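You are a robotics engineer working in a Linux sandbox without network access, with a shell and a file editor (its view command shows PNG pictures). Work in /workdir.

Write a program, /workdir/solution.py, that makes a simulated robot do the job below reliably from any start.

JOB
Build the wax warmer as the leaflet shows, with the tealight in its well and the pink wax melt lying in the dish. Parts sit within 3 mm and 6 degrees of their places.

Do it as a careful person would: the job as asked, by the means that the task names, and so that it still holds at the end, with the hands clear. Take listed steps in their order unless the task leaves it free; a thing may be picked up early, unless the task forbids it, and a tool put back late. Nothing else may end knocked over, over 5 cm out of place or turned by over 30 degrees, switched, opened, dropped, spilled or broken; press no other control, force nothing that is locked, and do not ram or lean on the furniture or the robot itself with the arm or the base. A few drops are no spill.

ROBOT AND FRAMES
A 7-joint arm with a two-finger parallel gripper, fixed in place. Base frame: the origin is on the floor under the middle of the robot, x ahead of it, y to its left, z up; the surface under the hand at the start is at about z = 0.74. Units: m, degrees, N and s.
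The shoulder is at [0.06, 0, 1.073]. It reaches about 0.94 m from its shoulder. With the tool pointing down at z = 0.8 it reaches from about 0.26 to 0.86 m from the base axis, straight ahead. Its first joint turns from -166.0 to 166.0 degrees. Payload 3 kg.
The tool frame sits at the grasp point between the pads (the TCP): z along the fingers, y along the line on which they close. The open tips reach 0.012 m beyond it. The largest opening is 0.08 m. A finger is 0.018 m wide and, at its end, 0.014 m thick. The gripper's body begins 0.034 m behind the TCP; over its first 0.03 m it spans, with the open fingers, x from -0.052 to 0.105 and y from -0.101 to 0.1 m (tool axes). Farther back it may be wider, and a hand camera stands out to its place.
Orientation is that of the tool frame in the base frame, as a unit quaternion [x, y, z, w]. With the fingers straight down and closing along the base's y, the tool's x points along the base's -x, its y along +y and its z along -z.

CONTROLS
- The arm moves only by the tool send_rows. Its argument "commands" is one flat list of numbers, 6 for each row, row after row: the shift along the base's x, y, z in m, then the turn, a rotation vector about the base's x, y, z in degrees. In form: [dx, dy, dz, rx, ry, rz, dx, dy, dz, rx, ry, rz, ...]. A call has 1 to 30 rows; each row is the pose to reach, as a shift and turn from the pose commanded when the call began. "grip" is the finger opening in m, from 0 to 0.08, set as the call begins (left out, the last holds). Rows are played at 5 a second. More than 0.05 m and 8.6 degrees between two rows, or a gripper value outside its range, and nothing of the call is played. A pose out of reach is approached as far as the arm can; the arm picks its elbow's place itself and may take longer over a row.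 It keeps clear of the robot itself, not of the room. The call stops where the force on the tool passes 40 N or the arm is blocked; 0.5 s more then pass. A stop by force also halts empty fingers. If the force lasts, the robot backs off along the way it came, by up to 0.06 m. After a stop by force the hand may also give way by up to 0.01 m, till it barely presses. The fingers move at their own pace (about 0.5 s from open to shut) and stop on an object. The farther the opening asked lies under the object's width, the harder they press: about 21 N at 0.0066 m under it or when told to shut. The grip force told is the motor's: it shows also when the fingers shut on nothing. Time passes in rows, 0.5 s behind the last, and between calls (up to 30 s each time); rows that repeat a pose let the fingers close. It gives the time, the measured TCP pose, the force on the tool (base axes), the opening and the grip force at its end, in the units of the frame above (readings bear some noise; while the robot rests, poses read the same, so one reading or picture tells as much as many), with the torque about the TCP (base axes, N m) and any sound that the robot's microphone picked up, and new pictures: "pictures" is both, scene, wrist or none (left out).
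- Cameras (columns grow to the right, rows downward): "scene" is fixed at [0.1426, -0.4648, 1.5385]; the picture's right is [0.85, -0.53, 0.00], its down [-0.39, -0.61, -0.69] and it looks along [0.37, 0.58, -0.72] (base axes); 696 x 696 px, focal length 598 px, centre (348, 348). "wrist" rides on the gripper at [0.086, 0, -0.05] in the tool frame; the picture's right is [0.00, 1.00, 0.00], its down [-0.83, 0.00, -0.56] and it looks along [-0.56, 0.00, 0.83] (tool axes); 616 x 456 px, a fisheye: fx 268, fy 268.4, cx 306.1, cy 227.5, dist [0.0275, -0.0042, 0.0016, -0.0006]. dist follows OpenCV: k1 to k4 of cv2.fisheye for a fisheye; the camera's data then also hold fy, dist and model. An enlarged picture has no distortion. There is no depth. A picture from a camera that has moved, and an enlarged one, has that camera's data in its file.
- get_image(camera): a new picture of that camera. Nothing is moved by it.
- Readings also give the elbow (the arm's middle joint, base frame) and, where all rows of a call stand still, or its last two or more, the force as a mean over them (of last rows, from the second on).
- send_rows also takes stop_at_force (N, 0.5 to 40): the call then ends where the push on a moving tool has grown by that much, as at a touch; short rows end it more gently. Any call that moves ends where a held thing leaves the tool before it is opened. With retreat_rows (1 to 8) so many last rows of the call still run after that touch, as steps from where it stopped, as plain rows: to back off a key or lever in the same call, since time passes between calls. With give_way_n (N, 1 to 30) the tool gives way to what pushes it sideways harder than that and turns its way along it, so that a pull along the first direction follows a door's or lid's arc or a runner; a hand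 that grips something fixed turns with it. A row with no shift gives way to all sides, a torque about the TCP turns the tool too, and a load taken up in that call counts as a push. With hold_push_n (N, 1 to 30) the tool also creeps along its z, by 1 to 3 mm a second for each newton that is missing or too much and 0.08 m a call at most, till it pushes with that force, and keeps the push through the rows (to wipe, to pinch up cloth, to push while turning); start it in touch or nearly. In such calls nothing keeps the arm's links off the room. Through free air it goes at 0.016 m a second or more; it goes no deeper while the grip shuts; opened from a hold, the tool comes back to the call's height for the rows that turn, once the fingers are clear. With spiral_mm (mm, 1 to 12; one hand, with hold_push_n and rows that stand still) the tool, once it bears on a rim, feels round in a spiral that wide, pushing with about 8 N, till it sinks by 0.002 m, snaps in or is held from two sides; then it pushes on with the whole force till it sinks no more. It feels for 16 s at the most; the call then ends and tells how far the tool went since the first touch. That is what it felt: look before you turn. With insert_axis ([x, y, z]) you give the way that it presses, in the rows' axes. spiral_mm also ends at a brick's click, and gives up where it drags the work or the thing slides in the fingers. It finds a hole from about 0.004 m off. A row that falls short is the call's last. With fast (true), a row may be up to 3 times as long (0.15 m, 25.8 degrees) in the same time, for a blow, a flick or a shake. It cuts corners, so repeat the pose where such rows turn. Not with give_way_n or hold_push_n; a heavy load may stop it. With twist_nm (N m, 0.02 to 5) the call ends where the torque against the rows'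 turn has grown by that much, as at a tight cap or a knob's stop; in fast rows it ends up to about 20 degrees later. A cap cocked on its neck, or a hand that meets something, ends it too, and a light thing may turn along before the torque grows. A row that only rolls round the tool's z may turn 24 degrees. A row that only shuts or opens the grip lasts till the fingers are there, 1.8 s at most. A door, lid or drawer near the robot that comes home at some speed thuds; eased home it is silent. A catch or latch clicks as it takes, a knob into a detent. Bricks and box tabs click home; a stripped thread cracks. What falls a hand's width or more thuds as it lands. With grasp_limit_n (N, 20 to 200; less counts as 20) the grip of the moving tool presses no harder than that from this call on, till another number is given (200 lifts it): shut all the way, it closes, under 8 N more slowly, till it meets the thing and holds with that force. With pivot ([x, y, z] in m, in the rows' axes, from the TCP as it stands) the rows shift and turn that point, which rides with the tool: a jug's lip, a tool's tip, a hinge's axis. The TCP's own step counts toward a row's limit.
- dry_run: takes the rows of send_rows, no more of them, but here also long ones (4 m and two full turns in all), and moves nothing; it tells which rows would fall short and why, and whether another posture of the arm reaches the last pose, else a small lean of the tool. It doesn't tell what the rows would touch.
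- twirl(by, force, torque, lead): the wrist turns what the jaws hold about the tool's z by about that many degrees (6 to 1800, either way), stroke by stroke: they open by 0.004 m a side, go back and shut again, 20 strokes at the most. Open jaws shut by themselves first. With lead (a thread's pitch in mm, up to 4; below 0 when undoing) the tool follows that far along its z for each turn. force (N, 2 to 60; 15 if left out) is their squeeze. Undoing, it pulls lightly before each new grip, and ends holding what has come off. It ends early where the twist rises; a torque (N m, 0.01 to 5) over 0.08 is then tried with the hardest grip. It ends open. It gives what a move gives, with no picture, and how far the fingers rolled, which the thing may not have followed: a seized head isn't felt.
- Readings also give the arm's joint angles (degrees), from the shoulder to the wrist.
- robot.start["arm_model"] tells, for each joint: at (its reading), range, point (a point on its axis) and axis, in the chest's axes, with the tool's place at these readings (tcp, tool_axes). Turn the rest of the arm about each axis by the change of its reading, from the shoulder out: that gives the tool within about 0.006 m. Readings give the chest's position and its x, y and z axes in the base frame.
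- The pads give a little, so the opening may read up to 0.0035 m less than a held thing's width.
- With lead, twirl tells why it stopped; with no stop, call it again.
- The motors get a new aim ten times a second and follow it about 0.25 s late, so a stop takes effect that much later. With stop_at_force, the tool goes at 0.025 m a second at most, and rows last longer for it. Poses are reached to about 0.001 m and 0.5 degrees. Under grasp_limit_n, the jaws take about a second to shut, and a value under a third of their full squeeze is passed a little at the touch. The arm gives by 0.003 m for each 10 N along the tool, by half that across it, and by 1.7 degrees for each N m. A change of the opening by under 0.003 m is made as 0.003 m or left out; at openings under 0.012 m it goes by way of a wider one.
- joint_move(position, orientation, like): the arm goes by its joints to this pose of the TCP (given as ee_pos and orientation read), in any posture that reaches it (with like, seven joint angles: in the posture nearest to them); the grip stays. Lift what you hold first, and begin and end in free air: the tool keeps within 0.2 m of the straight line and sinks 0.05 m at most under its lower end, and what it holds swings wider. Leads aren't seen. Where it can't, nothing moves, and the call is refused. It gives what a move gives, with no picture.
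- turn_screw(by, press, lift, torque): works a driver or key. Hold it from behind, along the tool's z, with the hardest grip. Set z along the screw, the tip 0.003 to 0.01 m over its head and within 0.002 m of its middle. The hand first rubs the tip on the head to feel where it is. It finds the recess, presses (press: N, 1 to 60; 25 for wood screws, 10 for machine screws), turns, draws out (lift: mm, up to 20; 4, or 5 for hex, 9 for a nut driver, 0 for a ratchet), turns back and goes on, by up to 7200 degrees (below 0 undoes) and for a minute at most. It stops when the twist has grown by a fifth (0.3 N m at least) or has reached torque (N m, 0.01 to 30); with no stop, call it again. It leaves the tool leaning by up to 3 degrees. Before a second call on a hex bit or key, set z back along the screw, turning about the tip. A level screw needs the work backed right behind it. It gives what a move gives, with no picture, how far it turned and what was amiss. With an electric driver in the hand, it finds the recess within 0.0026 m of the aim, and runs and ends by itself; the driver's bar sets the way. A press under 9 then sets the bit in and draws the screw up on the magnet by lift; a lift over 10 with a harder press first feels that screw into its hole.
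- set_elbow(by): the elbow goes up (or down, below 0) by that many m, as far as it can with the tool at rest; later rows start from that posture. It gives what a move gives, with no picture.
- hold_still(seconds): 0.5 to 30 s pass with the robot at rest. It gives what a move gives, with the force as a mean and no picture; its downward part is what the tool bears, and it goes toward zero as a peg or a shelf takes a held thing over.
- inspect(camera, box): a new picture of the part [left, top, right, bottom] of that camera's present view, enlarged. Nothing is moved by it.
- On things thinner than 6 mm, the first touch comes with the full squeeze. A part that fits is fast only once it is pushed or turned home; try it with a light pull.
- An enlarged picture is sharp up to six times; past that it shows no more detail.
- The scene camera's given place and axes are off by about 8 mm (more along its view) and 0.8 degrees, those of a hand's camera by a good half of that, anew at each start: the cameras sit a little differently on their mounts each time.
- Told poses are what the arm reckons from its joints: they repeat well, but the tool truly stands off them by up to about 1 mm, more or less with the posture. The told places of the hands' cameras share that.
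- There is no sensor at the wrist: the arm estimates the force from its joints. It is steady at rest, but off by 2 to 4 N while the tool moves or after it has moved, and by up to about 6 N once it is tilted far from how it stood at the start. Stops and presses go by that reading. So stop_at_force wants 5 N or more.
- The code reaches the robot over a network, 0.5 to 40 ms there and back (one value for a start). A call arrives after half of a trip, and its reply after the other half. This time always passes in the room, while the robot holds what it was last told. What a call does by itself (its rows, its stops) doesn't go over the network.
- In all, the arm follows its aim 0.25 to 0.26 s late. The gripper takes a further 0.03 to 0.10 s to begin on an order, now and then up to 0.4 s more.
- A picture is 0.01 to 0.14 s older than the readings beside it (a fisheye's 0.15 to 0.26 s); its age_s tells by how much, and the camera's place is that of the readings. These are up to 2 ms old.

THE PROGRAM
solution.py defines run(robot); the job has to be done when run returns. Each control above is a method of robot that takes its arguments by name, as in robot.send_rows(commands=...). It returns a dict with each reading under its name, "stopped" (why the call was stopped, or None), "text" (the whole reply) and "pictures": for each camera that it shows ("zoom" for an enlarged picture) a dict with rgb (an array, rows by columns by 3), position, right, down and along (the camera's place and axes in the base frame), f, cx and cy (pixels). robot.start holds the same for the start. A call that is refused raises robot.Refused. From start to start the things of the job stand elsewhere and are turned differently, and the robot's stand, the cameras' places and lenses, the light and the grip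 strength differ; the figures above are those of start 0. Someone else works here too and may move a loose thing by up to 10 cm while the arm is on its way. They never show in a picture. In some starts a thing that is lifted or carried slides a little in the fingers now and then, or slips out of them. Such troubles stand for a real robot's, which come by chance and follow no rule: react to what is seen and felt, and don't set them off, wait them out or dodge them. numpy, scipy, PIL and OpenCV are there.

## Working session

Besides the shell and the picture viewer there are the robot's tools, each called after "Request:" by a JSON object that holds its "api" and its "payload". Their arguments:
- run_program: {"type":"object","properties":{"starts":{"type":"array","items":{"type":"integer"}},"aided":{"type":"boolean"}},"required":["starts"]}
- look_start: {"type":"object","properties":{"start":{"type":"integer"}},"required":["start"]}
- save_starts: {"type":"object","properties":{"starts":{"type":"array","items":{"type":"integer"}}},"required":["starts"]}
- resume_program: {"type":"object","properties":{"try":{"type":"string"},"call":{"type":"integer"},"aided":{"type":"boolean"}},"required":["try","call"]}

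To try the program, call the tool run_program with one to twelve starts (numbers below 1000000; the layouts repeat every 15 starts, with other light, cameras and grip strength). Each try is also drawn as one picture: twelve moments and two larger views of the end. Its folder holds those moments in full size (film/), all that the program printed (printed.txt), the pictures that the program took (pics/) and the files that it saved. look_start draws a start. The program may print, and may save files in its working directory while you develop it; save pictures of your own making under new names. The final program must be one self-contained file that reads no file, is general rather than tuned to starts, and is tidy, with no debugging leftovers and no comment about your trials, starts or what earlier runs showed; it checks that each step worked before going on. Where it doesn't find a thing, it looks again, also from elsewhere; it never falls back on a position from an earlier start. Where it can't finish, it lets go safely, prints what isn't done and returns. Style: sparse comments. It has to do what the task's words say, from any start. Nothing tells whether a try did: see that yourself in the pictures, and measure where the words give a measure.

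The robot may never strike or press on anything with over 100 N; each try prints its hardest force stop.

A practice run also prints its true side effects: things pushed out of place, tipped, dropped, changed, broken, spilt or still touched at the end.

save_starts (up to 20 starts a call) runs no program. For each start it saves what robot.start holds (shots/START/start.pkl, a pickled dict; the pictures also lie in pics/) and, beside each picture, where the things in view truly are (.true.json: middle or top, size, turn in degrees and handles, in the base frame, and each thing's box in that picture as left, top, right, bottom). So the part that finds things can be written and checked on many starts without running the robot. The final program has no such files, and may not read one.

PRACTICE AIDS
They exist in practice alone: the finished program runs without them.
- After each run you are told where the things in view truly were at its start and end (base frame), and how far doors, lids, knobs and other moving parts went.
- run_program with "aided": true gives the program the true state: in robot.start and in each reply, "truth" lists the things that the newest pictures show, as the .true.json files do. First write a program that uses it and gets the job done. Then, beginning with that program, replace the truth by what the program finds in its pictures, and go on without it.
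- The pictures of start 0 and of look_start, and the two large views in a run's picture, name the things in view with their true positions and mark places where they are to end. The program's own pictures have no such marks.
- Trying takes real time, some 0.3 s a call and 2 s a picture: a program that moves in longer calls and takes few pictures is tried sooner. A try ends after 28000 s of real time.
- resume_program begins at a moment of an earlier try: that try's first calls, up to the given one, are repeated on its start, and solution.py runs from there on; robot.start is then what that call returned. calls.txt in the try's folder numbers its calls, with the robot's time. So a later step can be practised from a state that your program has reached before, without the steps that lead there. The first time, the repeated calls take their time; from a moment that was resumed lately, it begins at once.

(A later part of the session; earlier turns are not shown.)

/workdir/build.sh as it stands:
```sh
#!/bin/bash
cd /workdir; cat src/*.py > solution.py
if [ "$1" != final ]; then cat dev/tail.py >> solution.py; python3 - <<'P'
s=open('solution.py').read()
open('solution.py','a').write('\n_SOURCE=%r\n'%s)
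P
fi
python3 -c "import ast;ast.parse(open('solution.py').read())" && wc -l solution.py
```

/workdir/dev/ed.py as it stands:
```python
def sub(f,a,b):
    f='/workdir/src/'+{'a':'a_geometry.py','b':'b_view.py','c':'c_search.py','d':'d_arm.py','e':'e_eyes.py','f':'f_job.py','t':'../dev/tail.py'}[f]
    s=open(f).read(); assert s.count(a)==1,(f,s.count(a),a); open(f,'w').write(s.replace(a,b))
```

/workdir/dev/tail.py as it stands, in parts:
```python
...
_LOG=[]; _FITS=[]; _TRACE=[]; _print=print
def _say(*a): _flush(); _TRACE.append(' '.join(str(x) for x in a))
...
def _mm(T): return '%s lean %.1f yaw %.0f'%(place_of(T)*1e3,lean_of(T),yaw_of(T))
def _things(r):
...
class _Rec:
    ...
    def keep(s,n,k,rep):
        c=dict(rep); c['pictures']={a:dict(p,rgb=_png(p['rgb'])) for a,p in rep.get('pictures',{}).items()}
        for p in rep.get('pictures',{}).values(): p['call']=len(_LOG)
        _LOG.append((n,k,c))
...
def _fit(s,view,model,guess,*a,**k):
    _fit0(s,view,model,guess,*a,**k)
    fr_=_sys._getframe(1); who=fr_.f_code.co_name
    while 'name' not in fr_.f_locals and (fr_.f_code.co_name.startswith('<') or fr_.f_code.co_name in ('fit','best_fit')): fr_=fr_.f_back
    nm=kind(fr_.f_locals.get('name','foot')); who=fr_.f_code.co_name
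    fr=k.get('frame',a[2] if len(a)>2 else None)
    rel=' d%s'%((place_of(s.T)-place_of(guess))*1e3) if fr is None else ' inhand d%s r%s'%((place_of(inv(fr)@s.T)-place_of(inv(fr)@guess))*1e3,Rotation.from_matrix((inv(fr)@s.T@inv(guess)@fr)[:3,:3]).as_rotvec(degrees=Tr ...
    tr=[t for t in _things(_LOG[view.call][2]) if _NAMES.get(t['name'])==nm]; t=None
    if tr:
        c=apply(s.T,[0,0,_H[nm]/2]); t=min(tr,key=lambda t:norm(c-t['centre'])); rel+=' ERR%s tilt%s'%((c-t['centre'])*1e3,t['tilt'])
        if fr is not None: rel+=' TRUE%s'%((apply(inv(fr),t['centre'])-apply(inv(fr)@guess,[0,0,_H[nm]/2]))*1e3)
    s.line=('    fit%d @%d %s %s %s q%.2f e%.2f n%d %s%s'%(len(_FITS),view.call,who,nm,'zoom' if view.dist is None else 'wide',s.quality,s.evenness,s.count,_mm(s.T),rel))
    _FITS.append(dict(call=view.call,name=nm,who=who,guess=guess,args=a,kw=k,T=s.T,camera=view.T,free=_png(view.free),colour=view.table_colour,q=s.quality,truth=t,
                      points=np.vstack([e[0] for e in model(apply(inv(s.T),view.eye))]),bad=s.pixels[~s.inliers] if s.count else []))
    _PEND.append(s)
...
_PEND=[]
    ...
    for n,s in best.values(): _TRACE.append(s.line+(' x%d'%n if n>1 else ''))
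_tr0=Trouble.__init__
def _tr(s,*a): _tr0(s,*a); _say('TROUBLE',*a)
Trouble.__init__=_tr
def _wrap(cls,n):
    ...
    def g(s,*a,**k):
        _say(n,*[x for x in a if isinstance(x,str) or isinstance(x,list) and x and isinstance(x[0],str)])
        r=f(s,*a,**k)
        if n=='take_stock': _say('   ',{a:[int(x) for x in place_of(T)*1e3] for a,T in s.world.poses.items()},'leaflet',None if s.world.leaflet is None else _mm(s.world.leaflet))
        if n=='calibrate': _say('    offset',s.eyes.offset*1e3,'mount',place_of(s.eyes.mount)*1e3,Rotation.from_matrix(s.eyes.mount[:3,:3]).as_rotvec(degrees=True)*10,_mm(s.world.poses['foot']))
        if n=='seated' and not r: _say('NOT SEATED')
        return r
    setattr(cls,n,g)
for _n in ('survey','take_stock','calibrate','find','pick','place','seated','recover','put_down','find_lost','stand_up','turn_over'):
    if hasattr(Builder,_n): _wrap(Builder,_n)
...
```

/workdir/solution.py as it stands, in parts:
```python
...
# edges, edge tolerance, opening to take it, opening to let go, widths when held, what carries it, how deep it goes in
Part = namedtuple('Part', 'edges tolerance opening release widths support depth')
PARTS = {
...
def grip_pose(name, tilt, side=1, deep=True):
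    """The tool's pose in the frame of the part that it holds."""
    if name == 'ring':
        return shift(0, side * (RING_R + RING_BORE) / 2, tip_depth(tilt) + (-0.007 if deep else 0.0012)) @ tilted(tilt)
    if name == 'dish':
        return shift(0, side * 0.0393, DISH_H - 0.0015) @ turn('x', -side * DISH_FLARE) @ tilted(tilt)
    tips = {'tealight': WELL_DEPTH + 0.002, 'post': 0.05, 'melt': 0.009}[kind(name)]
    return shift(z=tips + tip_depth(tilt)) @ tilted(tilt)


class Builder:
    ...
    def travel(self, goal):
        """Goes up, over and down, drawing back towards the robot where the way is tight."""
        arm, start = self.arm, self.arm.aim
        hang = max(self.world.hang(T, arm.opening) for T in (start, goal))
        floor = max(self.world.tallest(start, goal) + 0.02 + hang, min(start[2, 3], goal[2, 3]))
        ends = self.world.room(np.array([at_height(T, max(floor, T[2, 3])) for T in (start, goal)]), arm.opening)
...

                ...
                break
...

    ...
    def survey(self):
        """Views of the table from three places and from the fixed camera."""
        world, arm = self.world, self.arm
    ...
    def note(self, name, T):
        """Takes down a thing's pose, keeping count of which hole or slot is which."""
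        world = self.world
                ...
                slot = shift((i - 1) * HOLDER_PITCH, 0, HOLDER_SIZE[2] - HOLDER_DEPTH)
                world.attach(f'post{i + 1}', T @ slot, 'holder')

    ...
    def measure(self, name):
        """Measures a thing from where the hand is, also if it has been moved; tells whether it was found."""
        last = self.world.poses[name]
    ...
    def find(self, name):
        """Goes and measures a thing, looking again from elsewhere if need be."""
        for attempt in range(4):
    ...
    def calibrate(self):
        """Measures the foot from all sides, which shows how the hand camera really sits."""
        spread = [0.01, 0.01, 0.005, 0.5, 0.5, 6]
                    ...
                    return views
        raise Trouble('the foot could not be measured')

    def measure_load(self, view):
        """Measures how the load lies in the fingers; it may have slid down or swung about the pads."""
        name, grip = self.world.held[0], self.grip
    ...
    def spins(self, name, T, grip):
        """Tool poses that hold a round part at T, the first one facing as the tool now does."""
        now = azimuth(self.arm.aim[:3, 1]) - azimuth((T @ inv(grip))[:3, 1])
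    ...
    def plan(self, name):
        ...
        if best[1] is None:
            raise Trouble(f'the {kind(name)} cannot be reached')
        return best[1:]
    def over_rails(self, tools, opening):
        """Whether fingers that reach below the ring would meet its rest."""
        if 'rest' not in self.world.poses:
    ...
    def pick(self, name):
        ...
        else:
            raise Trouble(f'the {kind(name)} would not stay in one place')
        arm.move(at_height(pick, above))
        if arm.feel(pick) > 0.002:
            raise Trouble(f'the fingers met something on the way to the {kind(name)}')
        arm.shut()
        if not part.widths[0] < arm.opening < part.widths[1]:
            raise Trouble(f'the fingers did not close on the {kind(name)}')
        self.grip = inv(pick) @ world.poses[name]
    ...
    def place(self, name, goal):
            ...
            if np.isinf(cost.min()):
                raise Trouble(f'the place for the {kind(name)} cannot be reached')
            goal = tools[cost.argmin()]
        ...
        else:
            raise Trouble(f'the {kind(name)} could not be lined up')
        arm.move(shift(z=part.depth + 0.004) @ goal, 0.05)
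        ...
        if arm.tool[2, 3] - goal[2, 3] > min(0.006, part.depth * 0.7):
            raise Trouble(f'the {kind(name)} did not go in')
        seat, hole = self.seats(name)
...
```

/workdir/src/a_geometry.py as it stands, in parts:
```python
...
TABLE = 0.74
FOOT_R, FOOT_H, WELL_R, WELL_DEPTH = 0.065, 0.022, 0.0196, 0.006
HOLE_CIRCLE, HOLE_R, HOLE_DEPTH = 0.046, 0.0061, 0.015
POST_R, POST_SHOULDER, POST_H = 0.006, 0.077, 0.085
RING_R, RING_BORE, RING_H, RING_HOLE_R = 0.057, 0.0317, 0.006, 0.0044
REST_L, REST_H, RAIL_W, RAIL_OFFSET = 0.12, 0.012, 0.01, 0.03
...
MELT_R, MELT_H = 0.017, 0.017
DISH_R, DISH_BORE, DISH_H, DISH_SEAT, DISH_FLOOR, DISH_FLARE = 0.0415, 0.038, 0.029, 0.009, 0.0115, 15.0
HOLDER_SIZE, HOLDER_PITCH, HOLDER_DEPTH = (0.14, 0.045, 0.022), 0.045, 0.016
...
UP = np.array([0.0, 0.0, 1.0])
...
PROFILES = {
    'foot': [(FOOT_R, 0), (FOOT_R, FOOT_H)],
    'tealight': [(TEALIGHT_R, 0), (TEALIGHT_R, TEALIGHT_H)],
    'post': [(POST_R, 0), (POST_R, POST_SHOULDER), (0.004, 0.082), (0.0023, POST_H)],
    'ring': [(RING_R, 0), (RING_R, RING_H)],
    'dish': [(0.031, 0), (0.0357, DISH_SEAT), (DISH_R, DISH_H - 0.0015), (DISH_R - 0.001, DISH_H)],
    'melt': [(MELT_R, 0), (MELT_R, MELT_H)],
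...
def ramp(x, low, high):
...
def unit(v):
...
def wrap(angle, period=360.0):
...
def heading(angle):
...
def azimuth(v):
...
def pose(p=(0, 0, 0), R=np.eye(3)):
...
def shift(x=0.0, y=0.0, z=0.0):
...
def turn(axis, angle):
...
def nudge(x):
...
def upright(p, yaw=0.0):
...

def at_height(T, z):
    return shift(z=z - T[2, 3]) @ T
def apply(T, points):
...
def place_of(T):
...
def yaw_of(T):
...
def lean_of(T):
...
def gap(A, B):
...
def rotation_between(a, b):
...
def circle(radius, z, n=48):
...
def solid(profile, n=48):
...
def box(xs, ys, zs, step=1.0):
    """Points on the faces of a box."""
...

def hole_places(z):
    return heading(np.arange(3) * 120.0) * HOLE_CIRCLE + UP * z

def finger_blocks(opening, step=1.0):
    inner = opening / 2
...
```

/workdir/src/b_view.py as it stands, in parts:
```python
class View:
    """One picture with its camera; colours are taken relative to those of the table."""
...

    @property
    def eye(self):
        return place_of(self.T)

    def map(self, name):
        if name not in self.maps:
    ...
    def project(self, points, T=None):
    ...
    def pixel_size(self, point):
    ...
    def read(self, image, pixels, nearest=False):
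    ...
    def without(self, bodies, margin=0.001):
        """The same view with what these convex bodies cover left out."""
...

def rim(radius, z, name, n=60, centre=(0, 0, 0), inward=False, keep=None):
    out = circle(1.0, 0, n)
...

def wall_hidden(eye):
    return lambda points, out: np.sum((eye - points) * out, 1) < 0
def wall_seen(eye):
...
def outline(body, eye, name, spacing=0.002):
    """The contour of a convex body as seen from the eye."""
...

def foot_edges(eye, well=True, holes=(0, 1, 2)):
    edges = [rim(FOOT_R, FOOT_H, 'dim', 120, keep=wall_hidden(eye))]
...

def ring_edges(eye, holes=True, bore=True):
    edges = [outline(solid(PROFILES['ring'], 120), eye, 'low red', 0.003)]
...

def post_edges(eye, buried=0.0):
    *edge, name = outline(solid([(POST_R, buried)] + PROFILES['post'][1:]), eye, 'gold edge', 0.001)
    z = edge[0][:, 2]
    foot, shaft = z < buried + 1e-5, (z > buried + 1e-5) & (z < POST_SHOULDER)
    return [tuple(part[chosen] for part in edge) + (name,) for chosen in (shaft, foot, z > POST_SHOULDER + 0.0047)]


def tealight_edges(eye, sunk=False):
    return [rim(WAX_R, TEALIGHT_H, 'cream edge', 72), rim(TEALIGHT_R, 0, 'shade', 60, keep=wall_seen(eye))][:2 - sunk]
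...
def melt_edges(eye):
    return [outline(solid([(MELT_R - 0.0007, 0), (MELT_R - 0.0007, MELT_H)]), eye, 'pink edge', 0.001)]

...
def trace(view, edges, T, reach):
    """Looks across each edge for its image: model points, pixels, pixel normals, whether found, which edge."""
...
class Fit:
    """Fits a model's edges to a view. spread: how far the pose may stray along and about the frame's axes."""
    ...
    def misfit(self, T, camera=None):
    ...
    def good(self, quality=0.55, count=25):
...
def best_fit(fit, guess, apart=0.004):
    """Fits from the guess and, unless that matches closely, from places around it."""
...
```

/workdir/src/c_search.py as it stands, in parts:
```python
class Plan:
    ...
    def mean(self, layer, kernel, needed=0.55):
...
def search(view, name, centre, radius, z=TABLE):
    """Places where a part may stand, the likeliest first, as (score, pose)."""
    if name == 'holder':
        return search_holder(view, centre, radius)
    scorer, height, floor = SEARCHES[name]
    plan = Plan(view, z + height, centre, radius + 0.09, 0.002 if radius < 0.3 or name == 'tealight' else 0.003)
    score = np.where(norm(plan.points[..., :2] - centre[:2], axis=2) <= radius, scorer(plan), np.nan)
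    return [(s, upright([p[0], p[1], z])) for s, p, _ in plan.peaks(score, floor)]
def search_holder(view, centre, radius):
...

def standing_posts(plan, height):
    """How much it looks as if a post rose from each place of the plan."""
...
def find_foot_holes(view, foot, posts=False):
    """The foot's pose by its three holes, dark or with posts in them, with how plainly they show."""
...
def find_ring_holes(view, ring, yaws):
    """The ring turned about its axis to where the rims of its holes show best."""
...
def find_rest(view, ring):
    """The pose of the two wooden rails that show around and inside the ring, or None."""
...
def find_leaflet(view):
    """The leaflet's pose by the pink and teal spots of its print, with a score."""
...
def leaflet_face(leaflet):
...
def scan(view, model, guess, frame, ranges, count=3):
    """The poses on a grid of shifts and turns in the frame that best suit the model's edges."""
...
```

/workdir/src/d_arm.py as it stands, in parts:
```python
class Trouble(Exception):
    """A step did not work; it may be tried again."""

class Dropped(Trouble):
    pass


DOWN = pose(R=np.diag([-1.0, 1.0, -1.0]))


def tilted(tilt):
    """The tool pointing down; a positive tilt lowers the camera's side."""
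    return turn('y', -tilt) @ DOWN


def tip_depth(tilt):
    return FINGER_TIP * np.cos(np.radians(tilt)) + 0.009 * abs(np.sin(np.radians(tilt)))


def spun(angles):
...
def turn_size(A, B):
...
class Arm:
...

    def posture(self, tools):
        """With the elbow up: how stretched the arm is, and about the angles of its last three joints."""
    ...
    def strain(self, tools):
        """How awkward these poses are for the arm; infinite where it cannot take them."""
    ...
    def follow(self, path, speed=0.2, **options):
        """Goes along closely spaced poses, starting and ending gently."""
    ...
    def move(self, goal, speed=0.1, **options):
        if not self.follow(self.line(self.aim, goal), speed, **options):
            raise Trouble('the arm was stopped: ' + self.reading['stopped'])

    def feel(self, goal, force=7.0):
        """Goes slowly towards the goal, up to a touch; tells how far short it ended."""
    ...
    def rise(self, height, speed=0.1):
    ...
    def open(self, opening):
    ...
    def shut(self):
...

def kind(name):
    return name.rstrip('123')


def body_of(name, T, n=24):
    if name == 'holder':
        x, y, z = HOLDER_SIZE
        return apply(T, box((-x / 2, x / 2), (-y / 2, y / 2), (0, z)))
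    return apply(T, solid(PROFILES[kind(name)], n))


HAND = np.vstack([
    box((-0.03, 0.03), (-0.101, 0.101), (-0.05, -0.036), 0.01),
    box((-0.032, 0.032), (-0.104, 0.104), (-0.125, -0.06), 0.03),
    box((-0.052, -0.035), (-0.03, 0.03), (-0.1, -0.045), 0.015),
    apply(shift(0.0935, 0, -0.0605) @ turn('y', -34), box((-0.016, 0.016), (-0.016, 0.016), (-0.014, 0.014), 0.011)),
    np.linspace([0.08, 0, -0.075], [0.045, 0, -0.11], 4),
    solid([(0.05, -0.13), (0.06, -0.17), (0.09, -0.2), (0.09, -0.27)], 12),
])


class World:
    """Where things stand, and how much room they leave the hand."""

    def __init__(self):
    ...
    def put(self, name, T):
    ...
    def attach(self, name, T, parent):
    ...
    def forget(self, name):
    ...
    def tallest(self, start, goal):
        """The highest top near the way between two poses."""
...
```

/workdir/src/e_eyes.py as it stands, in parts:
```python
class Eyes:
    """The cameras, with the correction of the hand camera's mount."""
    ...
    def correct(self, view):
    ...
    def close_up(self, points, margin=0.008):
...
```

```bash
cd /workdir; cp -r src /tmp/src_010; cat > /tmp/e.py <<'E'
exec(open('dev/ed.py').read())
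sub('a', "0.0415, 0.038, 0.029, 0.009, 0.0115, 15.0", "0.0417, 0.0379, 0.0285, 0.009, 0.0115, 15.0")
sub('a', "[(0.031, 0), (0.0357, DISH_SEAT), (DISH_R, DISH_H - 0.0015), (DISH_R - 0.001, DISH_H)]", "[(0.031, 0), (0.0358, 0.007), (DISH_R, DISH_H - 0.001), (DISH_R - 0.0006, DISH_H)]")
sub('a', '''def at_height(T, z):''', '''def pointing(axis):
    return pose(R=rotation_between(UP, axis).as_matrix())


def at_height(T, z):''')
sub('b', '''    return [outline(solid([(MELT_R - 0.0007, 0), (MELT_R - 0.0007, MELT_H)]), eye, 'pink edge', 0.001)]''',
'''    mean_radius = MELT_R - 0.0007
    return [rim(mean_radius, MELT_H, 'pink edge', 90), rim(mean_radius, 0, 'pink edge', 90, keep=wall_seen(eye))]''')
s=open('src/b_view.py').read()
a=s.index('def foot_edges'); b=s.index('def ring_edges')
s=s[:a]+'''def foot_edges(eye, well=True, filled=()):
    edges = [rim(FOOT_R, FOOT_H, 'dim', 120, keep=wall_hidden(eye))] + [rim(WELL_R, FOOT_H, 'colour', 48)] * well
    for i, hole in enumerate(hole_places(FOOT_H)):
        if i in filled:
            points, *rest = outline(solid([(POST_R, 0), (POST_R, POST_SHOULDER - HOLE_DEPTH)]) + hole, eye, 'gold edge', 0.0025)
            edges.append(subset((points, *rest), points[:, 2] < FOOT_H + POST_SHOULDER - HOLE_DEPTH - 0.001))
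        else:
            edges.append(rim(HOLE_R, 0, 'dim', 24, hole))
    return edges


'''+s[b:]
a=s.index('def post_edges'); b=s.index('def tealight_edges')
s=s[:a]+'''def post_edges(eye, buried=0.0):
    edge = outline(solid([(POST_R, buried)] + PROFILES['post'][1:]), eye, 'gold edge', 0.001)
    z = edge[0][:, 2]
    base = z < buried + 1e-5
    return [subset(edge, chosen) for chosen in (~base & (z < POST_SHOULDER), base, z > POST_SHOULDER + 0.0047)]


'''+s[b:]
a=s.index('def rim('); b=s.index('def wall_hidden')
s=s[:a]+'''def subset(edge, chosen):
    return tuple(part[chosen] for part in edge[:3]) + edge[3:]


def rim(radius, z, name, n=60, centre=(0, 0, 0), inward=False, keep=None):
    out = circle(1.0, 0, n)
    edge = out * radius + UP * z + centre, np.cross(UP, out), -out if inward else out, name
    return edge if keep is None else subset(edge, keep(edge[0], edge[2]))


'''+s[b:]
s+='''

def joint_fit(views, model, guess, middle, tolerance):
    """The whole pose of a round part from several views, with the share of its edges that they confirm."""
    spread = np.array([0.01, 0.01, 0.01, 15, 15, 15])
    T = guess
    for reach in (0.008, 0.004, 0.002):
        frame = T @ shift(z=middle)
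        fits = [Fit(view, model, T, spread * [1, 1, 1, 1, 1, 0.001] * reach / 0.008, reach, frame, tolerance) for view in views]
        if not all(fit.count for fit in fits):
            return 0.0, guess

        def moved(u):
            return frame @ nudge(np.r_[u, 0] * spread) @ shift(z=-middle)

        def errors(u):
            return np.concatenate([u] + [fit.misfit(moved(u))[fit.inliers] / 2 for fit in fits])
        T = moved(least_squares(errors, np.zeros(5), loss='soft_l1').x)
    still = [0.0003] * 3 + [0.2] * 3
    return float(np.mean([Fit(view, model, T, still, 0.001, tolerance=tolerance).evenness for view in views])), T
'''
open('src/b_view.py','w').write(s)
sub('c', '''        return search_holder(view, centre, radius)
''', '''        return search_holder(view, centre, radius)
    if kind(name) == 'post':
        return search_post(view, centre, radius)
''')
sub('c', '''def standing_posts(''', '''def search_post(view, centre, radius):
    """Patches of brass that may be a post, each as a pose that lies on the table."""
    brass = cv2.morphologyEx(((view.map('brass') > 0.4) * view.free).astype(np.uint8), cv2.MORPH_CLOSE, np.ones((3, 3)))
    _, _, stats, middles = cv2.connectedComponentsWithStats(brass)
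    found = []
    for area, pixel in zip(stats[1:, cv2.CC_STAT_AREA], middles[1:]):
        ray = view.ray(pixel)
        if area > 12 and ray[2] < -0.2:
            p = view.eye + ray * (TABLE + POST_R - view.eye[2]) / ray[2]
            share = area * view.pixel_size(p) ** 2 / (2 * POST_R * POST_H)
            if 0.12 < share < 5 and norm((p - centre)[:2]) < radius:
                found.append((min(share, 1.0), pose(p) @ turn('y', 90) @ shift(z=-POST_H / 2)))
    return sorted(found, key=lambda f: -f[0])[:3]


def post_directions(views, middle):
    """The two poses, end for end, of a post whose axis runs through brass in all the views."""
    def score(x):
        axis = heading(x[3]) * np.cos(np.radians(x[4])) + UP * np.sin(np.radians(x[4]))
        line = middle + x[:3] / 1000 + np.linspace(-0.054, 0.054, 37)[:, None] * axis
        weights = np.where(abs(np.linspace(-0.054, 0.054, 37)) < POST_H / 2, 1.0, -0.7)
        total = 0.0
        for view, soft in zip(views, softened):
            pixels = view.project(line)
            total += weights @ np.where(view.read(view.free, pixels, True) > 0, view.read(soft, pixels) - 0.3, 0)
        return total, axis
    softened = [cv2.GaussianBlur(view.map('brass'), (0, 0), 0.003 / view.pixel_size(middle)) for view in views]
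    start = max((np.array([0, 0, 0, a, e]) for a in range(0, 360, 8) for e in (0, 15, 30, 50, 70, 88)), key=lambda x: score(x)[0])
    simplex = np.vstack([start, start + np.diag([5.0] * 5)])
    best = minimize(lambda x: -score(x)[0], start, method='Nelder-Mead', options={'initial_simplex': simplex}).x
    axis = score(best)[1]
    return [pose(middle + best[:3] / 1000) @ pointing(way * axis) @ shift(z=-POST_H / 2) for way in (1, -1)]


def crossing(views, points):
    """Where the lines of sight from the views through these points meet, and by how much they miss."""
    rays = [unit(p - view.eye) for view, p in zip(views, points)]
    across = [np.eye(3) - np.outer(ray, ray) for ray in rays]
    p = np.linalg.lstsq(sum(across), sum(A @ view.eye for A, view in zip(across, views)), rcond=None)[0]
    return p, max(norm(A @ (p - view.eye)) for A, view in zip(across, views))


def standing_posts(''')
sub('d', '''def kind(name):
    return name.rstrip('123')


def body_of(name, T, n=24):
    if name == 'holder':
        x, y, z = HOLDER_SIZE
        return apply(T, box((-x / 2, x / 2), (-y / 2, y / 2), (0, z)))
    return apply(T, solid(PROFILES[kind(name)], n))


''', '')
sub('a', '''def hole_places(z):''', '''def kind(name):
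    return name.rstrip('123')


def body_of(name, T):
    if name in ('holder', 'rest'):
        x, y, z = HOLDER_SIZE if name == 'holder' else (REST_L, 2 * RAIL_OFFSET + RAIL_W, REST_H)
        return apply(T, box((-x / 2, x / 2), (-y / 2, y / 2), (0, z)))
    return apply(T, solid(PROFILES[kind(name)], 24))


def half_height(name):
    return body_of(name, np.eye(4))[:, 2].max() / 2


def middle_of(name, T):
    return apply(T, UP * half_height(name))


def top_of(name, T):
    return float(body_of(name, T)[:, 2].max())


def hole_places(z):''')
sub('a', '''def finger_blocks(''', '''def slot_places():
    return np.array([[i * HOLDER_PITCH, 0, HOLDER_SIZE[2] - HOLDER_DEPTH] for i in (-1, 0, 1)])


def finger_blocks(''')
E
python3 /tmp/e.py
cat > src/f_job.py <<'E'


ORDER = ['tealight', 'post1', 'post2', 'post3', 'ring', 'dish', 'melt']

# edges, edge tolerance, opening to take it, opening to let go, widths when held, what carries it, how deep it goes in
Part = namedtuple('Part', 'edges tolerance opening release widths support depth')
PARTS = {
    'tealight': Part(tealight_edges, 0.0005, 0.06, 0.048, (0.032, 0.041), 'foot', WELL_DEPTH),
    'post': Part(post_edges, 0.0007, 0.034, 0.03, (0.008, 0.015), 'foot', HOLE_DEPTH),
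    'ring': Part(ring_edges, 0.0005, 0.044, 0.038, (0.02, 0.031), 'foot', POST_H - POST_SHOULDER),
    'dish': Part(dish_edges, 0.0005, 0.024, 0.016, (0.002, 0.012), 'ring', DISH_SEAT),
    'melt': Part(melt_edges, 0.0015, 0.056, 0.037, (0.027, 0.037), 'dish', DISH_H - DISH_FLOOR),
}
LEVEL = np.array([0.01, 0.01, 0.0002, 0.1, 0.1, 6.0])
HOVER = 0.08


class Mover:
    """Takes the hand about among the things."""

    def __init__(self, robot):
        self.arm = Arm(robot)
        self.world = World()

    def cost(self, tools, opening, touching=(), rise=0.0):
        cost = self.arm.strain(tools) + self.arm.strain(shift(z=rise) @ tools) / 2
        usable = np.isfinite(cost)
        if usable.any():
            room = self.world.room(tools[usable], opening, touching, load=False)
            cost[usable] += np.where(room > 0.001, 5 * (1 - ramp(room, 0.002, 0.03)) ** 2, np.inf)
        return cost

    def travel(self, goal):
        """Goes up, over and down, drawing back towards the robot where the way is tight."""
        arm, start = self.arm, self.arm.aim
        hang = max(self.world.hang(T, arm.opening) for T in (start, goal))
        floor = max(self.world.tallest(start, goal) + 0.02 + hang, min(start[2, 3], goal[2, 3]))
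        ends = self.world.room(np.array([at_height(T, max(floor, T[2, 3])) for T in (start, goal)]), arm.opening)
        wanted = min(0.018, ends.min() - 0.002)

        def drawn_back(T, by):
            out = (place_of(T) - arm.shoulder) * [1, 1, 0]
            return pose(-unit(out) * np.clip(norm(out) - 0.34, 0, by)) @ T
        best = -np.inf, None
        for up, first, last in sorted(itertools.product((0, 0.05, 0.12), (0, 0.06, 0.15), (0, 0.06, 0.15)), key=sum):
            a, b = (at_height(T, max(floor + up, T[2, 3])) for T in (start, goal))
            stops = [start, a, drawn_back(a, first), drawn_back(b, last), b, goal]
            legs = [arm.line(*pair) for pair in zip(stops, stops[1:])]
            path = np.concatenate(legs)
            room = self.world.room(np.concatenate(legs[1:4]), arm.opening).min()
            room -= 0.002 * np.sum(np.isinf(arm.strain(path)))
            best = max(best, (room, path), key=lambda option: option[0])
            if room >= wanted:
                break
        if best[0] < min(wanted, 0.0):
            raise Trouble('there is no clear way')
        if not arm.follow(best[1], 0.15 if self.world.held else 0.22):
            raise Blocked(arm.reading['stopped'])

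    def look_at(self, point, distance=0.11, roll=None):
        """Holds the hand over a point, with its last joint near the given angle or near where it is."""
        arm = self.arm
        tilts = np.repeat([0, -12, 12, -25, 25], 24)
        tools = np.concatenate([pose(point) @ spun(np.arange(0, 360, 15)) @ tilted(t) @ shift(z=-distance)
                                for t in tilts[::24]])
        rolls = arm.posture(tools)[3]
        cost = self.cost(tools, arm.opening) + abs(tilts) / 20
        cost += abs(rolls - arm.roll) / 90 if roll is None else abs(rolls - roll) / 10
        if np.isinf(cost.min()):
            raise Trouble('there is no place to look from')
        self.travel(tools[cost.argmin()])


class Finder(Mover):
    """Keeps track of where the things are."""

    def __init__(self, robot):
        super().__init__(robot)
        self.eyes = Eyes(robot, self.arm)
        self.done = []
        self.holes = {}
        self.grip = None
        scene = View(robot.start['pictures']['scene'])
        self.middle = scene.eye + scene.T[:3, 2] * (TABLE - scene.eye[2]) / scene.T[2, 2]

    def survey(self, radius=0.45):
        """Views of the table from three places and from the fixed camera."""
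        world, arm = self.world, self.arm
        scene = self.eyes.scene()
        if world.leaflet is None:
            score, leaflet = find_leaflet(scene)
            world.leaflet = leaflet if score > 0.5 else None
        angles = azimuth(self.middle) + np.array([-28, 0, 28])
        views = []
        for angle in angles if azimuth(place_of(arm.aim)) < angles[1] else angles[::-1]:
            self.travel(upright(heading(angle) * radius + UP * 1.03, angle) @ DOWN)
            views.append(self.eyes.wide())
        self.eyes.table_colour = views[1].table_colour
        return views + [scene]

    def without_lookalikes(self, view, name):
        world = self.world
        bodies = [] if world.leaflet is None else leaflet_face(world.leaflet)
        if kind(name) == 'post':
            bodies += [body_of(n, T) for n, T in world.poses.items() if kind(n) == 'post' and n != name]
        if world.held:
            bodies.append(body_of(world.held[0], self.arm.tool @ world.held[1]))
        return view.without(bodies, 0.003 + 0.008 * view.pixel_size(self.middle) / 0.002)

    def sightings(self, views, name):
        """Places where the views show a thing, those that most of them agree on first."""
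        z = TABLE + (REST_H if name == 'ring' else 0)
        found = [(score, T, view) for view in views
                 for score, T in search(self.without_lookalikes(view, name), name, self.middle, 0.62, z)
                 if 0.25 < norm(T[:2, 3]) < 1.0]
        places = []
        while found:
            votes = [sum(s for s, other, _ in found if gap(T, other) < 0.04) for _, T, _ in found]
            agreed = [f for f, vote in zip(found, votes) if vote > max(votes) - 1e-6]
            places.append(min(agreed, key=lambda f: norm(place_of(f[1]) - f[2].eye))[1])
            found = [f for f in found if gap(f[1], places[-1]) > 0.04]
        return places

    def take_stock(self, views, names):
        score, leaflet = max(map(find_leaflet, views[:-1]), key=lambda s: s[0])
        if score > 0.6:
            self.world.leaflet = leaflet
        for name in names:
            for T in self.sightings(views, name)[:1]:
                self.note(name, T)

    def note(self, name, T):
        """Takes down a thing's pose, keeping count of which hole or slot is which."""
        world = self.world
        period = {'holder': 180, 'foot': 120, 'ring': 120}.get(name)
        if period and name in world.poses:
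            T = T @ turn('z', period * round(wrap(yaw_of(world.poses[name]) - yaw_of(T)) / period))
        new = name not in world.poses
        world.put(name, T)
        if name == 'holder' and new:
            for i, slot in enumerate(slot_places()):
                world.attach(f'post{i + 1}', T @ pose(slot), 'holder')

    def note_rest(self, view):
        poses = self.world.poses
        rest = find_rest(view, poses['ring'])
        if rest is not None and ('rest' not in poses or gap(rest, poses['rest']) > 0.008
                                 or abs(wrap(yaw_of(rest) - yaw_of(poses['rest']), 180)) > 8):
            poses['rest'] = rest

    def unblocked(self, view, name):
        """The view without the load and the taller things, which may hide part of this one."""
        world = self.world
        T = world.poses[name]
        hidden = [body_of(n, P) for n, P in world.poses.items()
                  if n != name and top_of(n, P) > middle_of(name, T)[2] + 0.004
                  and not (name == 'foot' and n in self.holes) and not (name == 'melt' and n == 'dish')
                  and not (name == 'tealight' and n == 'foot')]
        if world.held:
            hidden.append(body_of(world.held[0], self.arm.tool @ world.held[1]))
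        return view.without(hidden, 0.002)

    def fit(self, name, view, guess, reach=0.005):
        if name == 'foot':
            return Fit(view, lambda eye: foot_edges(eye, not self.done, self.holes.values()), guess, LEVEL, reach)
        if name == 'holder':
            return Fit(view, holder_edges, guess, LEVEL, reach, tolerance=0.001)
        part, frame = PARTS[kind(name)], pose(middle_of(name, guess))
        if name == 'ring':
            spread = LEVEL + [0, 0, 0.003, 1, 1, -5.99]
            rough = Fit(view, lambda eye: ring_edges(eye, holes=False), guess, spread, reach, frame)
            if name in self.done:
                return rough
            turned = find_ring_holes(view, rough.T, np.arange(-60, 60, 1.0))
            return Fit(view, ring_edges, turned, spread + [0, 0, 0, 0, 0, 6], 0.002)
        return Fit(view, part.edges, guess, LEVEL + [0, 0, 0.001 * (name == 'dish'), 0, 0, 0], reach, frame, part.tolerance)

    def measure(self, name):
        """Measures a thing from where the hand is, also if it has been moved; tells whether it was found."""
        last = self.world.poses[name]
        needed = {'holder': 0.82, 'tealight': 0.66, 'melt': 0.7}.get(name, 0.6)

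        def close_look(guess):
            view = self.unblocked(self.eyes.close_up(body_of(name, guess), 0.011), name)
            fit = best_fit(lambda T: self.fit(name, view, T), guess)
            if fit.good(needed):
                self.note(name, fit.T)
                if name == 'ring' and abs(fit.T[2, 3] - TABLE - REST_H) < 0.004:
                    self.note_rest(view)
            return fit.good(needed)
        if close_look(last):
            return True
        if lean_of(last) > 5 or kind(name) == 'post':
            return False
        wide = self.unblocked(self.eyes.wide(), name)
        for _, guess in search(wide, name, place_of(last), 0.14, last[2, 3]):
            if name == 'foot':
                guess = find_foot_holes(wide, guess, bool(self.holes))[1]
            if close_look(self.fit(name, wide, guess, 0.008).T):
                return True
        return False

    def examine(self, name, guess):
        """Measures a part from two sides, however it lies; tells whether it was found."""
        part, middle, views = PARTS[kind(name)], middle_of(name, guess), []
        for first in (True, False):
            roll = self.arm.roll
            self.look_at(middle, 0.14, None if first else roll - 110 * np.sign(roll - np.mean(self.arm.roll_range)))
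            views.append(self.without_lookalikes(self.eyes.wide(), name))
        seen = [[middle_of(name, T) for _, T in search(view, name, middle, 0.12, guess[2, 3])] for view in views]
        middles = [p for p, miss in (crossing(views, pair) for pair in itertools.product(*seen))
                   if miss < 0.012 and TABLE - 0.015 < p[2] < TABLE + 0.15]
        guesses = [guess]
        for p in middles:
            if kind(name) == 'post':
                guesses += post_directions(views, p)
            else:
                leans = [np.eye(4)] + [turn('z', a) @ turn('y', 20) for a in range(0, 360, 90)]
                guesses += [pose(p) @ lean @ shift(z=-half_height(name)) for lean in leans]
        model = (lambda eye: ring_edges(eye, holes=False)) if name == 'ring' else part.edges
        share, T = max((joint_fit(views, model, T, half_height(name), part.tolerance) for T in guesses), key=lambda f: f[0])
        if share < 0.55 or body_of(name, T)[:, 2].min() < TABLE - 0.004:
            return False
        self.world.forget(name)
        self.note(name, T)
        return True

    def find(self, name):
        """Goes and measures a thing, looking again from elsewhere if need be."""
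        world = self.world
        places = [world.poses[name]] if name in world.poses else []
        for radius in (0.45, 0.53, 0.38, None):
            for T in places:
                if name in ('foot', 'holder') or name in self.done:
                    before = world.poses.get(name, T)
                    self.note(name, at_height(T, before[2, 3]))
                    self.look_at(np.r_[T[:2, 3], top_of(name, before)], 0.13)
                    if self.measure(name):
                        return
                    self.note(name, before)
                elif self.examine(name, T):
                    return
            if radius:
                places = self.sightings(self.survey(radius), name)[:3]
        raise Trouble(f'the {kind(name)} was not found')

    def calibrate(self):
        """Measures the foot from all sides, which shows how the hand camera really sits."""
        spread = [0.01, 0.01, 0.005, 0.5, 0.5, 6]
        for radius in (0.45, 0.53, 0.38):
            views, fits = self.survey(radius), []
            self.take_stock(views, ['foot', 'holder'])
            if 'foot' not in self.world.poses:
                continue
            for roll in (70, -10, -90, -170):
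                self.look_at(place_of(self.world.poses['foot']) + UP * FOOT_H, 0.11, roll)
                wide = self.unblocked(self.eyes.wide(), 'foot')
                last = fits[-1].T if fits else self.world.poses['foot']
                places = [last] + [T for _, T in search(wide, 'foot', place_of(last), 0.14, last[2, 3])]
                fit = max((Fit(wide, foot_edges, find_foot_holes(wide, T)[1], spread, 0.006) for T in places),
                          key=lambda f: f.count)
                view = self.unblocked(self.eyes.close_up(body_of('foot', fit.T)), 'foot')
                fit = Fit(view, foot_edges, fit.T, spread)
                if fit.good(0.6, 60):
                    fits = [f for f in fits if gap(f.T, fit.T) < 0.02] + [fit]
                    self.note('foot', upright(np.r_[fit.T[:2, 3], TABLE], yaw_of(fit.T)))
            if len(fits) >= 3:
                far = [Fit(view, foot_edges, fits[-1].T, spread, 0.008) for view in views[:-1]]
                foot, slack = self.eyes.calibrate([f for f in far if f.good(0.6, 60)] + fits)
                self.note('foot', foot)
                if slack < 0.002:
                    for view in views[:-1]:
                        self.eyes.correct(view)
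                    return views
        raise Trouble('the foot could not be measured')

    def measure_load(self):
        """Measures how the load lies in the fingers; it may have slid down or swung about the pads."""
        name, grip, view = self.world.held[0], self.grip, self.eyes.wide()
        part, tool = PARTS[kind(name)], self.arm.tool
        frame = tool @ shift(z=0.004) @ turn('y', np.degrees(np.arctan2(-tool[2, 0], -tool[2, 2])))
        loose = name in ('ring', 'dish')
        spread = [0.002, 0.001, 0.003, 3, 5, 2] if loose else [0.0005, 0.0003, 0.003, 1, 3, 1]

        def fit(T):
            return Fit(view, part.edges, T, spread, 0.003, frame, part.tolerance)
        best = fit(tool @ grip)
        if best.evenness < (0.7 if loose else 0.9):
            rolls = np.arange(-24, 25, 4) if loose else [0]
            ranges = [[0], [0], np.arange(-0.004, 0.0241, 0.001 + 0.001 * loose), rolls, np.arange(-40, 41, 2 + 2 * loose), [0]]
            other = max(map(fit, scan(view, part.edges, tool @ grip, frame, ranges)), key=lambda f: f.evenness)
            if other.evenness > best.evenness + 0.1 and other.good(0.6):
                best, self.grip = other, inv(tool) @ other.T
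        if best.good(0.5):
            slight = gap(best.T, tool @ self.grip) < 0.002 and turn_size(best.T, tool @ self.grip) < 3.5
            self.world.held = name, self.grip if slight and not loose else inv(tool) @ best.T
        return best.good(0.5)
E
cat > src/g_build.py <<'E'


def grip_pose(name, tilt, side=1, deep=True):
    """The tool's pose in the frame of the part that it holds."""
    if name == 'ring':
        return shift(0, side * (RING_R + RING_BORE) / 2, tip_depth(tilt) + (-0.007 if deep else 0.0012)) @ tilted(tilt)
    if name == 'dish':
        return shift(0, side * 0.0393, DISH_H - 0.001) @ turn('x', -side * DISH_FLARE) @ tilted(tilt)
    tips = {'tealight': WELL_DEPTH + 0.002, 'post': 0.05, 'melt': 0.009}[kind(name)]
    return shift(z=tips + tip_depth(tilt)) @ tilted(tilt)


class Builder(Finder):
    """Takes the parts one by one and sets them in."""

    def __init__(self, robot):
        super().__init__(robot)
        self.refused = robot.Refused
        self.origin = None
        self.failed = []

    def seats(self, name):
        """The free places for a part, by the number of their hole; the one to fill first comes first."""
        support = self.world.poses[PARTS[kind(name)].support]
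        if kind(name) == 'post':
            places = apply(support, hole_places(FOOT_H - HOLE_DEPTH))
            free = sorted(set(range(3)) - set(self.holes.values()), key=lambda i: -norm(places[i, :2]))
            return {i: upright(places[i]) for i in free}
        height = {'tealight': FOOT_H - WELL_DEPTH, 'ring': FOOT_H - HOLE_DEPTH + POST_SHOULDER,
                  'dish': RING_H - DISH_SEAT, 'melt': DISH_FLOOR}[name]
        return {None: upright(place_of(support) + UP * height, yaw_of(support))}

    def seat(self, name):
        return next(iter(self.seats(name).values()))

    def spins(self, T, grip):
        """Tool poses that hold a round part at T, the first one facing as the tool now does."""
        now = azimuth(self.arm.aim[:3, 1]) - azimuth((T @ inv(grip))[:3, 1])
        return T @ spun(now + np.arange(0, 360, 10.0)) @ inv(grip)

    def shunned(self, tools):
        """A handicap for poses like those in which something has already gone wrong."""
        return sum(1.5 * ((turn_size(tools, T) < 25) & (norm(place_of(tools) - place_of(T), axis=1) < 0.03))
                   for T in self.failed)

    def placings(self, name, grip):
        part, seat = PARTS[kind(name)], self.seat(name)
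        tools = seat @ spun([0, 120, 240]) @ inv(grip) if name == 'ring' else self.spins(seat, grip)
        touching = ['foot'] if kind(name) in ('tealight', 'post') else self.done
        return tools, self.cost(tools, part.release, touching, part.depth + 0.04) + self.shunned(tools)

    def grips(self, name):
        """Ways to take a part as it lies: a handicap, and tool poses that all hold it alike."""
        T = self.world.poses[name]
        if kind(name) == 'post' and lean_of(T) > 30:
            for along, tilt, way in itertools.product((0.062, 0.07, 0.05, 0.04), (19, 10, 0, -20, -35, -45), (0, 180)):
                at = apply(T, UP * along) + UP * (tip_depth(tilt) - POST_R + 0.0017)
                yield abs(along - 0.062) * 40, np.array([upright(at, azimuth(T[:3, 2]) + way) @ tilted(tilt)])
            return
        sides = (1, -1) if name in ('ring', 'dish') else (1,)
        for deep, tilt, side in itertools.product((True, False)[:1 + (name == 'ring')], (0, 10, -10, 19, -20, -30, -38), sides):
            picks = self.spins(T, inv(grip_pose(name, tilt, side, deep)))
            if name == 'ring' and deep:
                picks = picks[~self.over_rails(picks)]
            if len(picks):
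                yield abs(tilt) / 12 + 3 * (not deep), picks

    def over_rails(self, tools):
        """Whether fingers that reach below the ring would meet its rest."""
        poses = self.world.poses
        if 'rest' not in poses:
            return np.full(len(tools), abs(poses['ring'][2, 3] - TABLE - REST_H) < 0.004)
        reach = PARTS['ring'].opening / 2 + 0.016
        fingers = np.vstack([box((-0.011, 0.011), (side * 0.012, side * reach), (0.004, 0.012), 0.004) for side in (-1, 1)])
        tools = inv(poses['rest']) @ tools
        p = fingers @ tools[:, :3, :3].swapaxes(1, 2) + tools[:, None, :3, 3]
        return np.any((abs(p[..., 0]) < REST_L / 2 + 0.003) & (abs(abs(p[..., 1]) - RAIL_OFFSET) < RAIL_W / 2 + 0.003)
                      & (p[..., 2] < REST_H + 0.001), axis=1)

    def plan(self, name):
        """The best pose to take a part in, with a view to setting it in afterwards."""
        arm, T, part = self.arm, self.world.poses[name], PARTS[kind(name)]
        touching = [name, 'table', self.world.parents.get(name)] + ['rest'] * (name == 'ring')
        tips = np.vstack(finger_blocks(part.opening))
        best = np.inf, None
        for handicap, picks in self.grips(name):
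            if handicap >= best[0]:
                continue
            cost = handicap + self.cost(picks, part.opening, touching, HOVER) + self.shunned(picks)
            cost += np.minimum(turn_size(picks, arm.aim) / 20, 0.4)
            cost[(picks[:, 2, :3] @ tips.T).min(1) + picks[:, 2, 3] < TABLE] = np.inf
            places = None
            for i in np.argsort(cost):
                if cost[i] >= best[0]:
                    break
                if places is None or name == 'ring':
                    places, costs = self.placings(name, inv(picks[i]) @ T)
                total = cost[i] + np.min(costs + abs(arm.posture(places)[3] - arm.posture(picks[i])[3]) / 150)
                best = min(best, (total, picks[i]), key=lambda option: option[0])
        if best[1] is None:
            raise Trouble(f'the {kind(name)} cannot be reached')
        return best[1]

    def approach(self, name):
        """Brings the open fingers just over a part, looking on the way whether it is still there."""
        arm, world, part = self.arm, self.world, PARTS[kind(name)]
        unclear = None
        for _ in range(8):
            thing = 'holder' if world.parents.get(name) == 'holder' else name
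            self.travel(shift(z=HOVER) @ self.plan(name))
            if not self.measure(thing) and (unclear is None or gap(unclear, world.poses[name]) > 0.002):
                self.find(thing)
                unclear = world.poses[name]
                continue
            pick, T = self.plan(name), world.poses[name]
            if gap(shift(z=HOVER) @ pick, arm.aim) > 0.02 or turn_size(pick, arm.aim) > 5:
                continue
            above = top_of(name, T) + 0.008 + world.hang(pick, part.opening)
            arm.move(at_height(pick, above))
            seen = self.measure(thing)
            if gap(world.poses[name], T) < 0.004 and (seen or unclear is not None and gap(unclear, T) < 0.002):
                pick = pose((middle_of(name, world.poses[name]) - middle_of(name, T)) * [1, 1, 0]) @ pick
                arm.move(at_height(pick, above))
                return pick
            unclear = None if seen else T
        raise Trouble(f'the {kind(name)} would not stay in one place')

    def pick(self, name):
        arm, world, part = self.arm, self.world, PARTS[kind(name)]
        arm.open(part.opening)
        pick = self.approach(name)
        if arm.feel(pick) > 0.002:
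            raise Missed(f'the fingers met something on the way to the {kind(name)}', pick)
        arm.shut()
        if not part.widths[0] < arm.opening < part.widths[1]:
            raise Missed(f'the fingers did not close on the {kind(name)}', pick)
        self.origin, self.grip = pick, inv(pick) @ world.poses[name]
        world.held = name, self.grip
        world.forget(name)
        arm.least_width = part.widths[0] * 0.7
        arm.rise(0.025, 0.04)

    def best_placing(self, name, loyalty):
        tools, cost = self.placings(name, self.world.held[1])
        if np.isinf(cost.min()):
            raise Trouble(f'the place for the {kind(name)} cannot be reached')
        turning = abs(self.arm.posture(tools)[3] - self.arm.roll) / 150
        return tools[np.argmin(cost + turning + np.minimum(turn_size(tools, self.arm.aim) / 20, 1) * loyalty)]

    def line_up(self, name):
        """Brings the load just over its place, measuring both on the way; gives the pose to lower it to."""
        arm, part = self.arm, PARTS[kind(name)]
        high, low = shift(z=part.depth + 0.03), shift(z=part.depth + 0.008)
        goal, trusted = self.best_placing(name, 0), False
        for _ in range(6):
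            self.travel(high @ goal)
            if not self.measure(part.support) and not trusted:
                self.find(part.support)
                trusted = True
            if not self.measure_load():
                raise Missed(f'it is not clear how the {kind(name)} lies in the fingers', goal)
            goal = self.best_placing(name, 2)
            if gap(high @ goal, arm.aim) > 0.02 or turn_size(goal, arm.aim) > 8:
                continue
            arm.move(high @ goal, 0.05)
            if arm.feel(low @ goal) > 0.003:
                continue
            arm.rest()
            self.measure(part.support)
            self.measure_load()
            goal = self.best_placing(name, 100)
            if gap(low @ goal, arm.aim) < 0.004:
                return goal
        raise Missed(f'the {kind(name)} could not be lined up', goal)

    def lower(self, name, goal):
        arm, part = self.arm, PARTS[kind(name)]
        arm.move(shift(z=part.depth + 0.004) @ goal, 0.05)
        for force in (7, 12) if kind(name) == 'post' else (7,):
            arm.feel(shift(z=0.0015 if name == 'melt' else -0.003) @ goal, force)
            if arm.tool[2, 3] - goal[2, 3] < min(0.004, part.depth / 2):
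                break
        else:
            if part.support == 'foot':
                arm.rest(3, hold_push_n=8, spiral_mm=3, insert_axis=[0, 0, -1])
        if arm.tool[2, 3] - goal[2, 3] > min(0.006, part.depth * 0.7):
            raise Missed(f'the {kind(name)} did not go in', goal)
        if name == 'ring' and self.measure_load() and lean_of(arm.tool @ self.world.held[1]) > 3:
            raise Missed('the ring hangs on a pin', goal)

    def let_go(self):
        arm, world = self.arm, self.world
        name, grip = world.held
        T = arm.tool @ grip
        arm.open(PARTS[kind(name)].release)
        world.held = None
        world.put(name, T)
        arm.move(at_height(arm.aim, top_of(name, T) + 0.045), 0.08)

    def put_back(self):
        self.travel(shift(z=0.05) @ self.origin)
        self.arm.feel(shift(z=-0.002) @ self.origin)
        self.let_go()

    def sits_right(self, name):
        """Whether a part is known to be in one of its places; if so it counts as set in."""
        T = self.world.poses[name]
        for hole, seat in self.seats(name).items():
            off = middle_of(name, T) - middle_of(name, seat)
            if norm(off[:2]) < 0.0024 and -0.004 < off[2] < 0.0025 and lean_of(T) < (2.5 if name == 'ring' else 4):
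                self.world.attach(name, seat, 'foot')
                self.done.append(name)
                if hole is not None:
                    self.holes[name] = hole
                return True
        return False

    def confirm(self, name):
        """Looks whether a part that was let go is in its place, from two more sides if in doubt."""
        part = PARTS[kind(name)]
        self.measure(part.support)
        seat = self.seat(name)
        view = self.eyes.close_up(body_of(name, seat))
        model = {'post': lambda eye: post_edges(eye, HOLE_DEPTH), 'tealight': lambda eye: tealight_edges(eye, sunk=True),
                 'ring': lambda eye: ring_edges(eye, holes=False)}.get(kind(name), part.edges)
        free = [0.003, 0.003, 0.003, 3, 3, 0.01]
        spread = {'post': [0.0005, 0.0005, 0.004, 1, 1, 0.01], 'ring': free, 'dish': free}.get(kind(name), LEVEL)
        fit = Fit(view, model, seat, spread, 0.004, tolerance=part.tolerance)
        if fit.good(0.6) and fit.evenness > 0.6:
            self.world.put(name, fit.T)
            if self.sits_right(name):
                return
        self.find(name)
        self.measure(part.support)
        if not self.sits_right(name):
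            raise Trouble(f'the {kind(name)} does not sit right')

    def install(self, name):
        world = self.world
        if not world.held:
            if name in self.lost or name not in world.poses:
                self.find(name)
                self.lost.discard(name)
            if self.sits_right(name):
                return
            self.pick(name)
        self.lower(name, self.line_up(name))
        self.let_go()
        self.confirm(name)

    def recover(self, name, trouble):
        """Gets the hand clear after a step went wrong, and marks what has to be looked for again."""
        arm, world = self.arm, self.world
        if isinstance(trouble, Missed):
            self.failed.append(trouble.tool)
        if isinstance(trouble, Dropped):
            T = arm.tool @ world.held[1]
            world.held = None
            world.put(name, upright([T[0, 3], T[1, 3], TABLE]))
        if not world.held:
            self.lost.add(name)
            arm.open(max(arm.opening + 0.004, PARTS[kind(name)].release))
        arm.rise(0.04, 0.05)

    def build(self):
        self.lost = set()
        self.take_stock(self.calibrate(), ['holder', 'tealight', 'ring', 'dish', 'melt'])
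        tries = dict.fromkeys(ORDER, 0)
        while len(self.done) < len(ORDER):
            name = ORDER[len(self.done)]
            tries[name] += 1
            try:
                self.install(name)
            except (Trouble, self.refused) as trouble:
                self.recover(name, trouble)
                if tries[name] == 6:
                    raise
                if self.world.held and tries[name] == 3:
                    self.put_back()
                    self.lost.add(name)
        self.arm.rise(0.08)


def run(robot):
    Builder(robot).build()
E
cat > /tmp/e.py <<'E'
exec(open('dev/ed.py').read())
sub('d', '''class Dropped(Trouble):
    pass
''', '''class Dropped(Trouble):
    """The load left the fingers."""


class Blocked(Trouble):
    """The arm was stopped on its way."""


class Missed(Trouble):
    """Taking or setting down did not work in this pose of the tool."""

    def __init__(self, message, tool):
        super().__init__(message)
        self.tool = tool
''')
sub('d', "raise Trouble('the arm was stopped: ' + self.reading['stopped'])", "raise Blocked(self.reading['stopped'])")
sub('d', '''    def posture(self, tools):''', '''    @property
    def roll(self):
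        return float(self.posture(self.aim)[3])

    def posture(self, tools):''')
sub('t', "'survey','take_stock','calibrate','find','pick','place','seated','recover','put_down','find_lost','stand_up','turn_over'", "'survey','take_stock','calibrate','find','pick','line_up','confirm','recover','put_back','examine'")
sub('t', "        if n=='seated' and not r: _say('NOT SEATED')\n", "        if n=='examine': _say('    examined',r,_mm(s.world.poses[a[0]]) if r else '')\n")
sub('t', "def _tr(s,*a): _tr0(s,*a); _say('TROUBLE',*a)", "def _tr(s,*a): _tr0(s,*a); _say('TROUBLE',type(s).__name__,*a)")
sub('t', "_tr0=Trouble.__init__", """_jf0=joint_fit
def joint_fit(views,model,guess,middle,tolerance):
    n=len(_PEND); m=len(_FITS); r=_jf0(views,model,guess,middle,tolerance); del _PEND[n:]; del _FITS[m:-2]
    c=apply(r[1],[0,0,middle]); tr=[t for v in views for t in _things(_LOG[v.call][2])]; t=min(tr,key=lambda t:norm(c-t['centre'])) if tr else None
    if r[0]>.35: _say('    joint fit%d %.2f %s'%(len(_FITS)-2,r[0],_mm(r[1])),'' if t is None else '%s ERR%s tilt%s'%(t['name'],(c-t['centre'])*1e3,t['tilt']))
    return r
_tr0=Trouble.__init__""")
sub('t', "    nm=kind(fr_.f_locals.get('name','foot')); who=fr_.f_code.co_name", "    who=fr_.f_code.co_name\n    while 'name' not in fr_.f_locals and fr_.f_code.co_name!='calibrate' and fr_.f_back: fr_=fr_.f_back\n    nm=kind(fr_.f_locals.get('name','foot'))")
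sub('t', "fr=k.get('frame',a[2] if len(a)>2 else None)", "fr=a[2] if who=='measure_load' else None")
E
python3 /tmp/e.py; sed -i "s/'f':'f_job.py'/'f':'f_job.py','g':'g_build.py'/" dev/ed.py; ./build.sh; cat > dev/sum.sh <<'E'
#!/bin/bash
for d in "$@"; do for r in /workdir/runs/$d*; do echo "== $r $(grep -c spiral_mm $r/trace.txt) spirals $(grep ^cpu $r/trace.txt)"; grep -E "MOVED|TROUBLE|SAID|DROP|^find|^put_back|sound|left the|slid|blocked|short" $r/trace.txt | cut -c1-${W:-170}; done; done
E
```

```text
1780 solution.py
```

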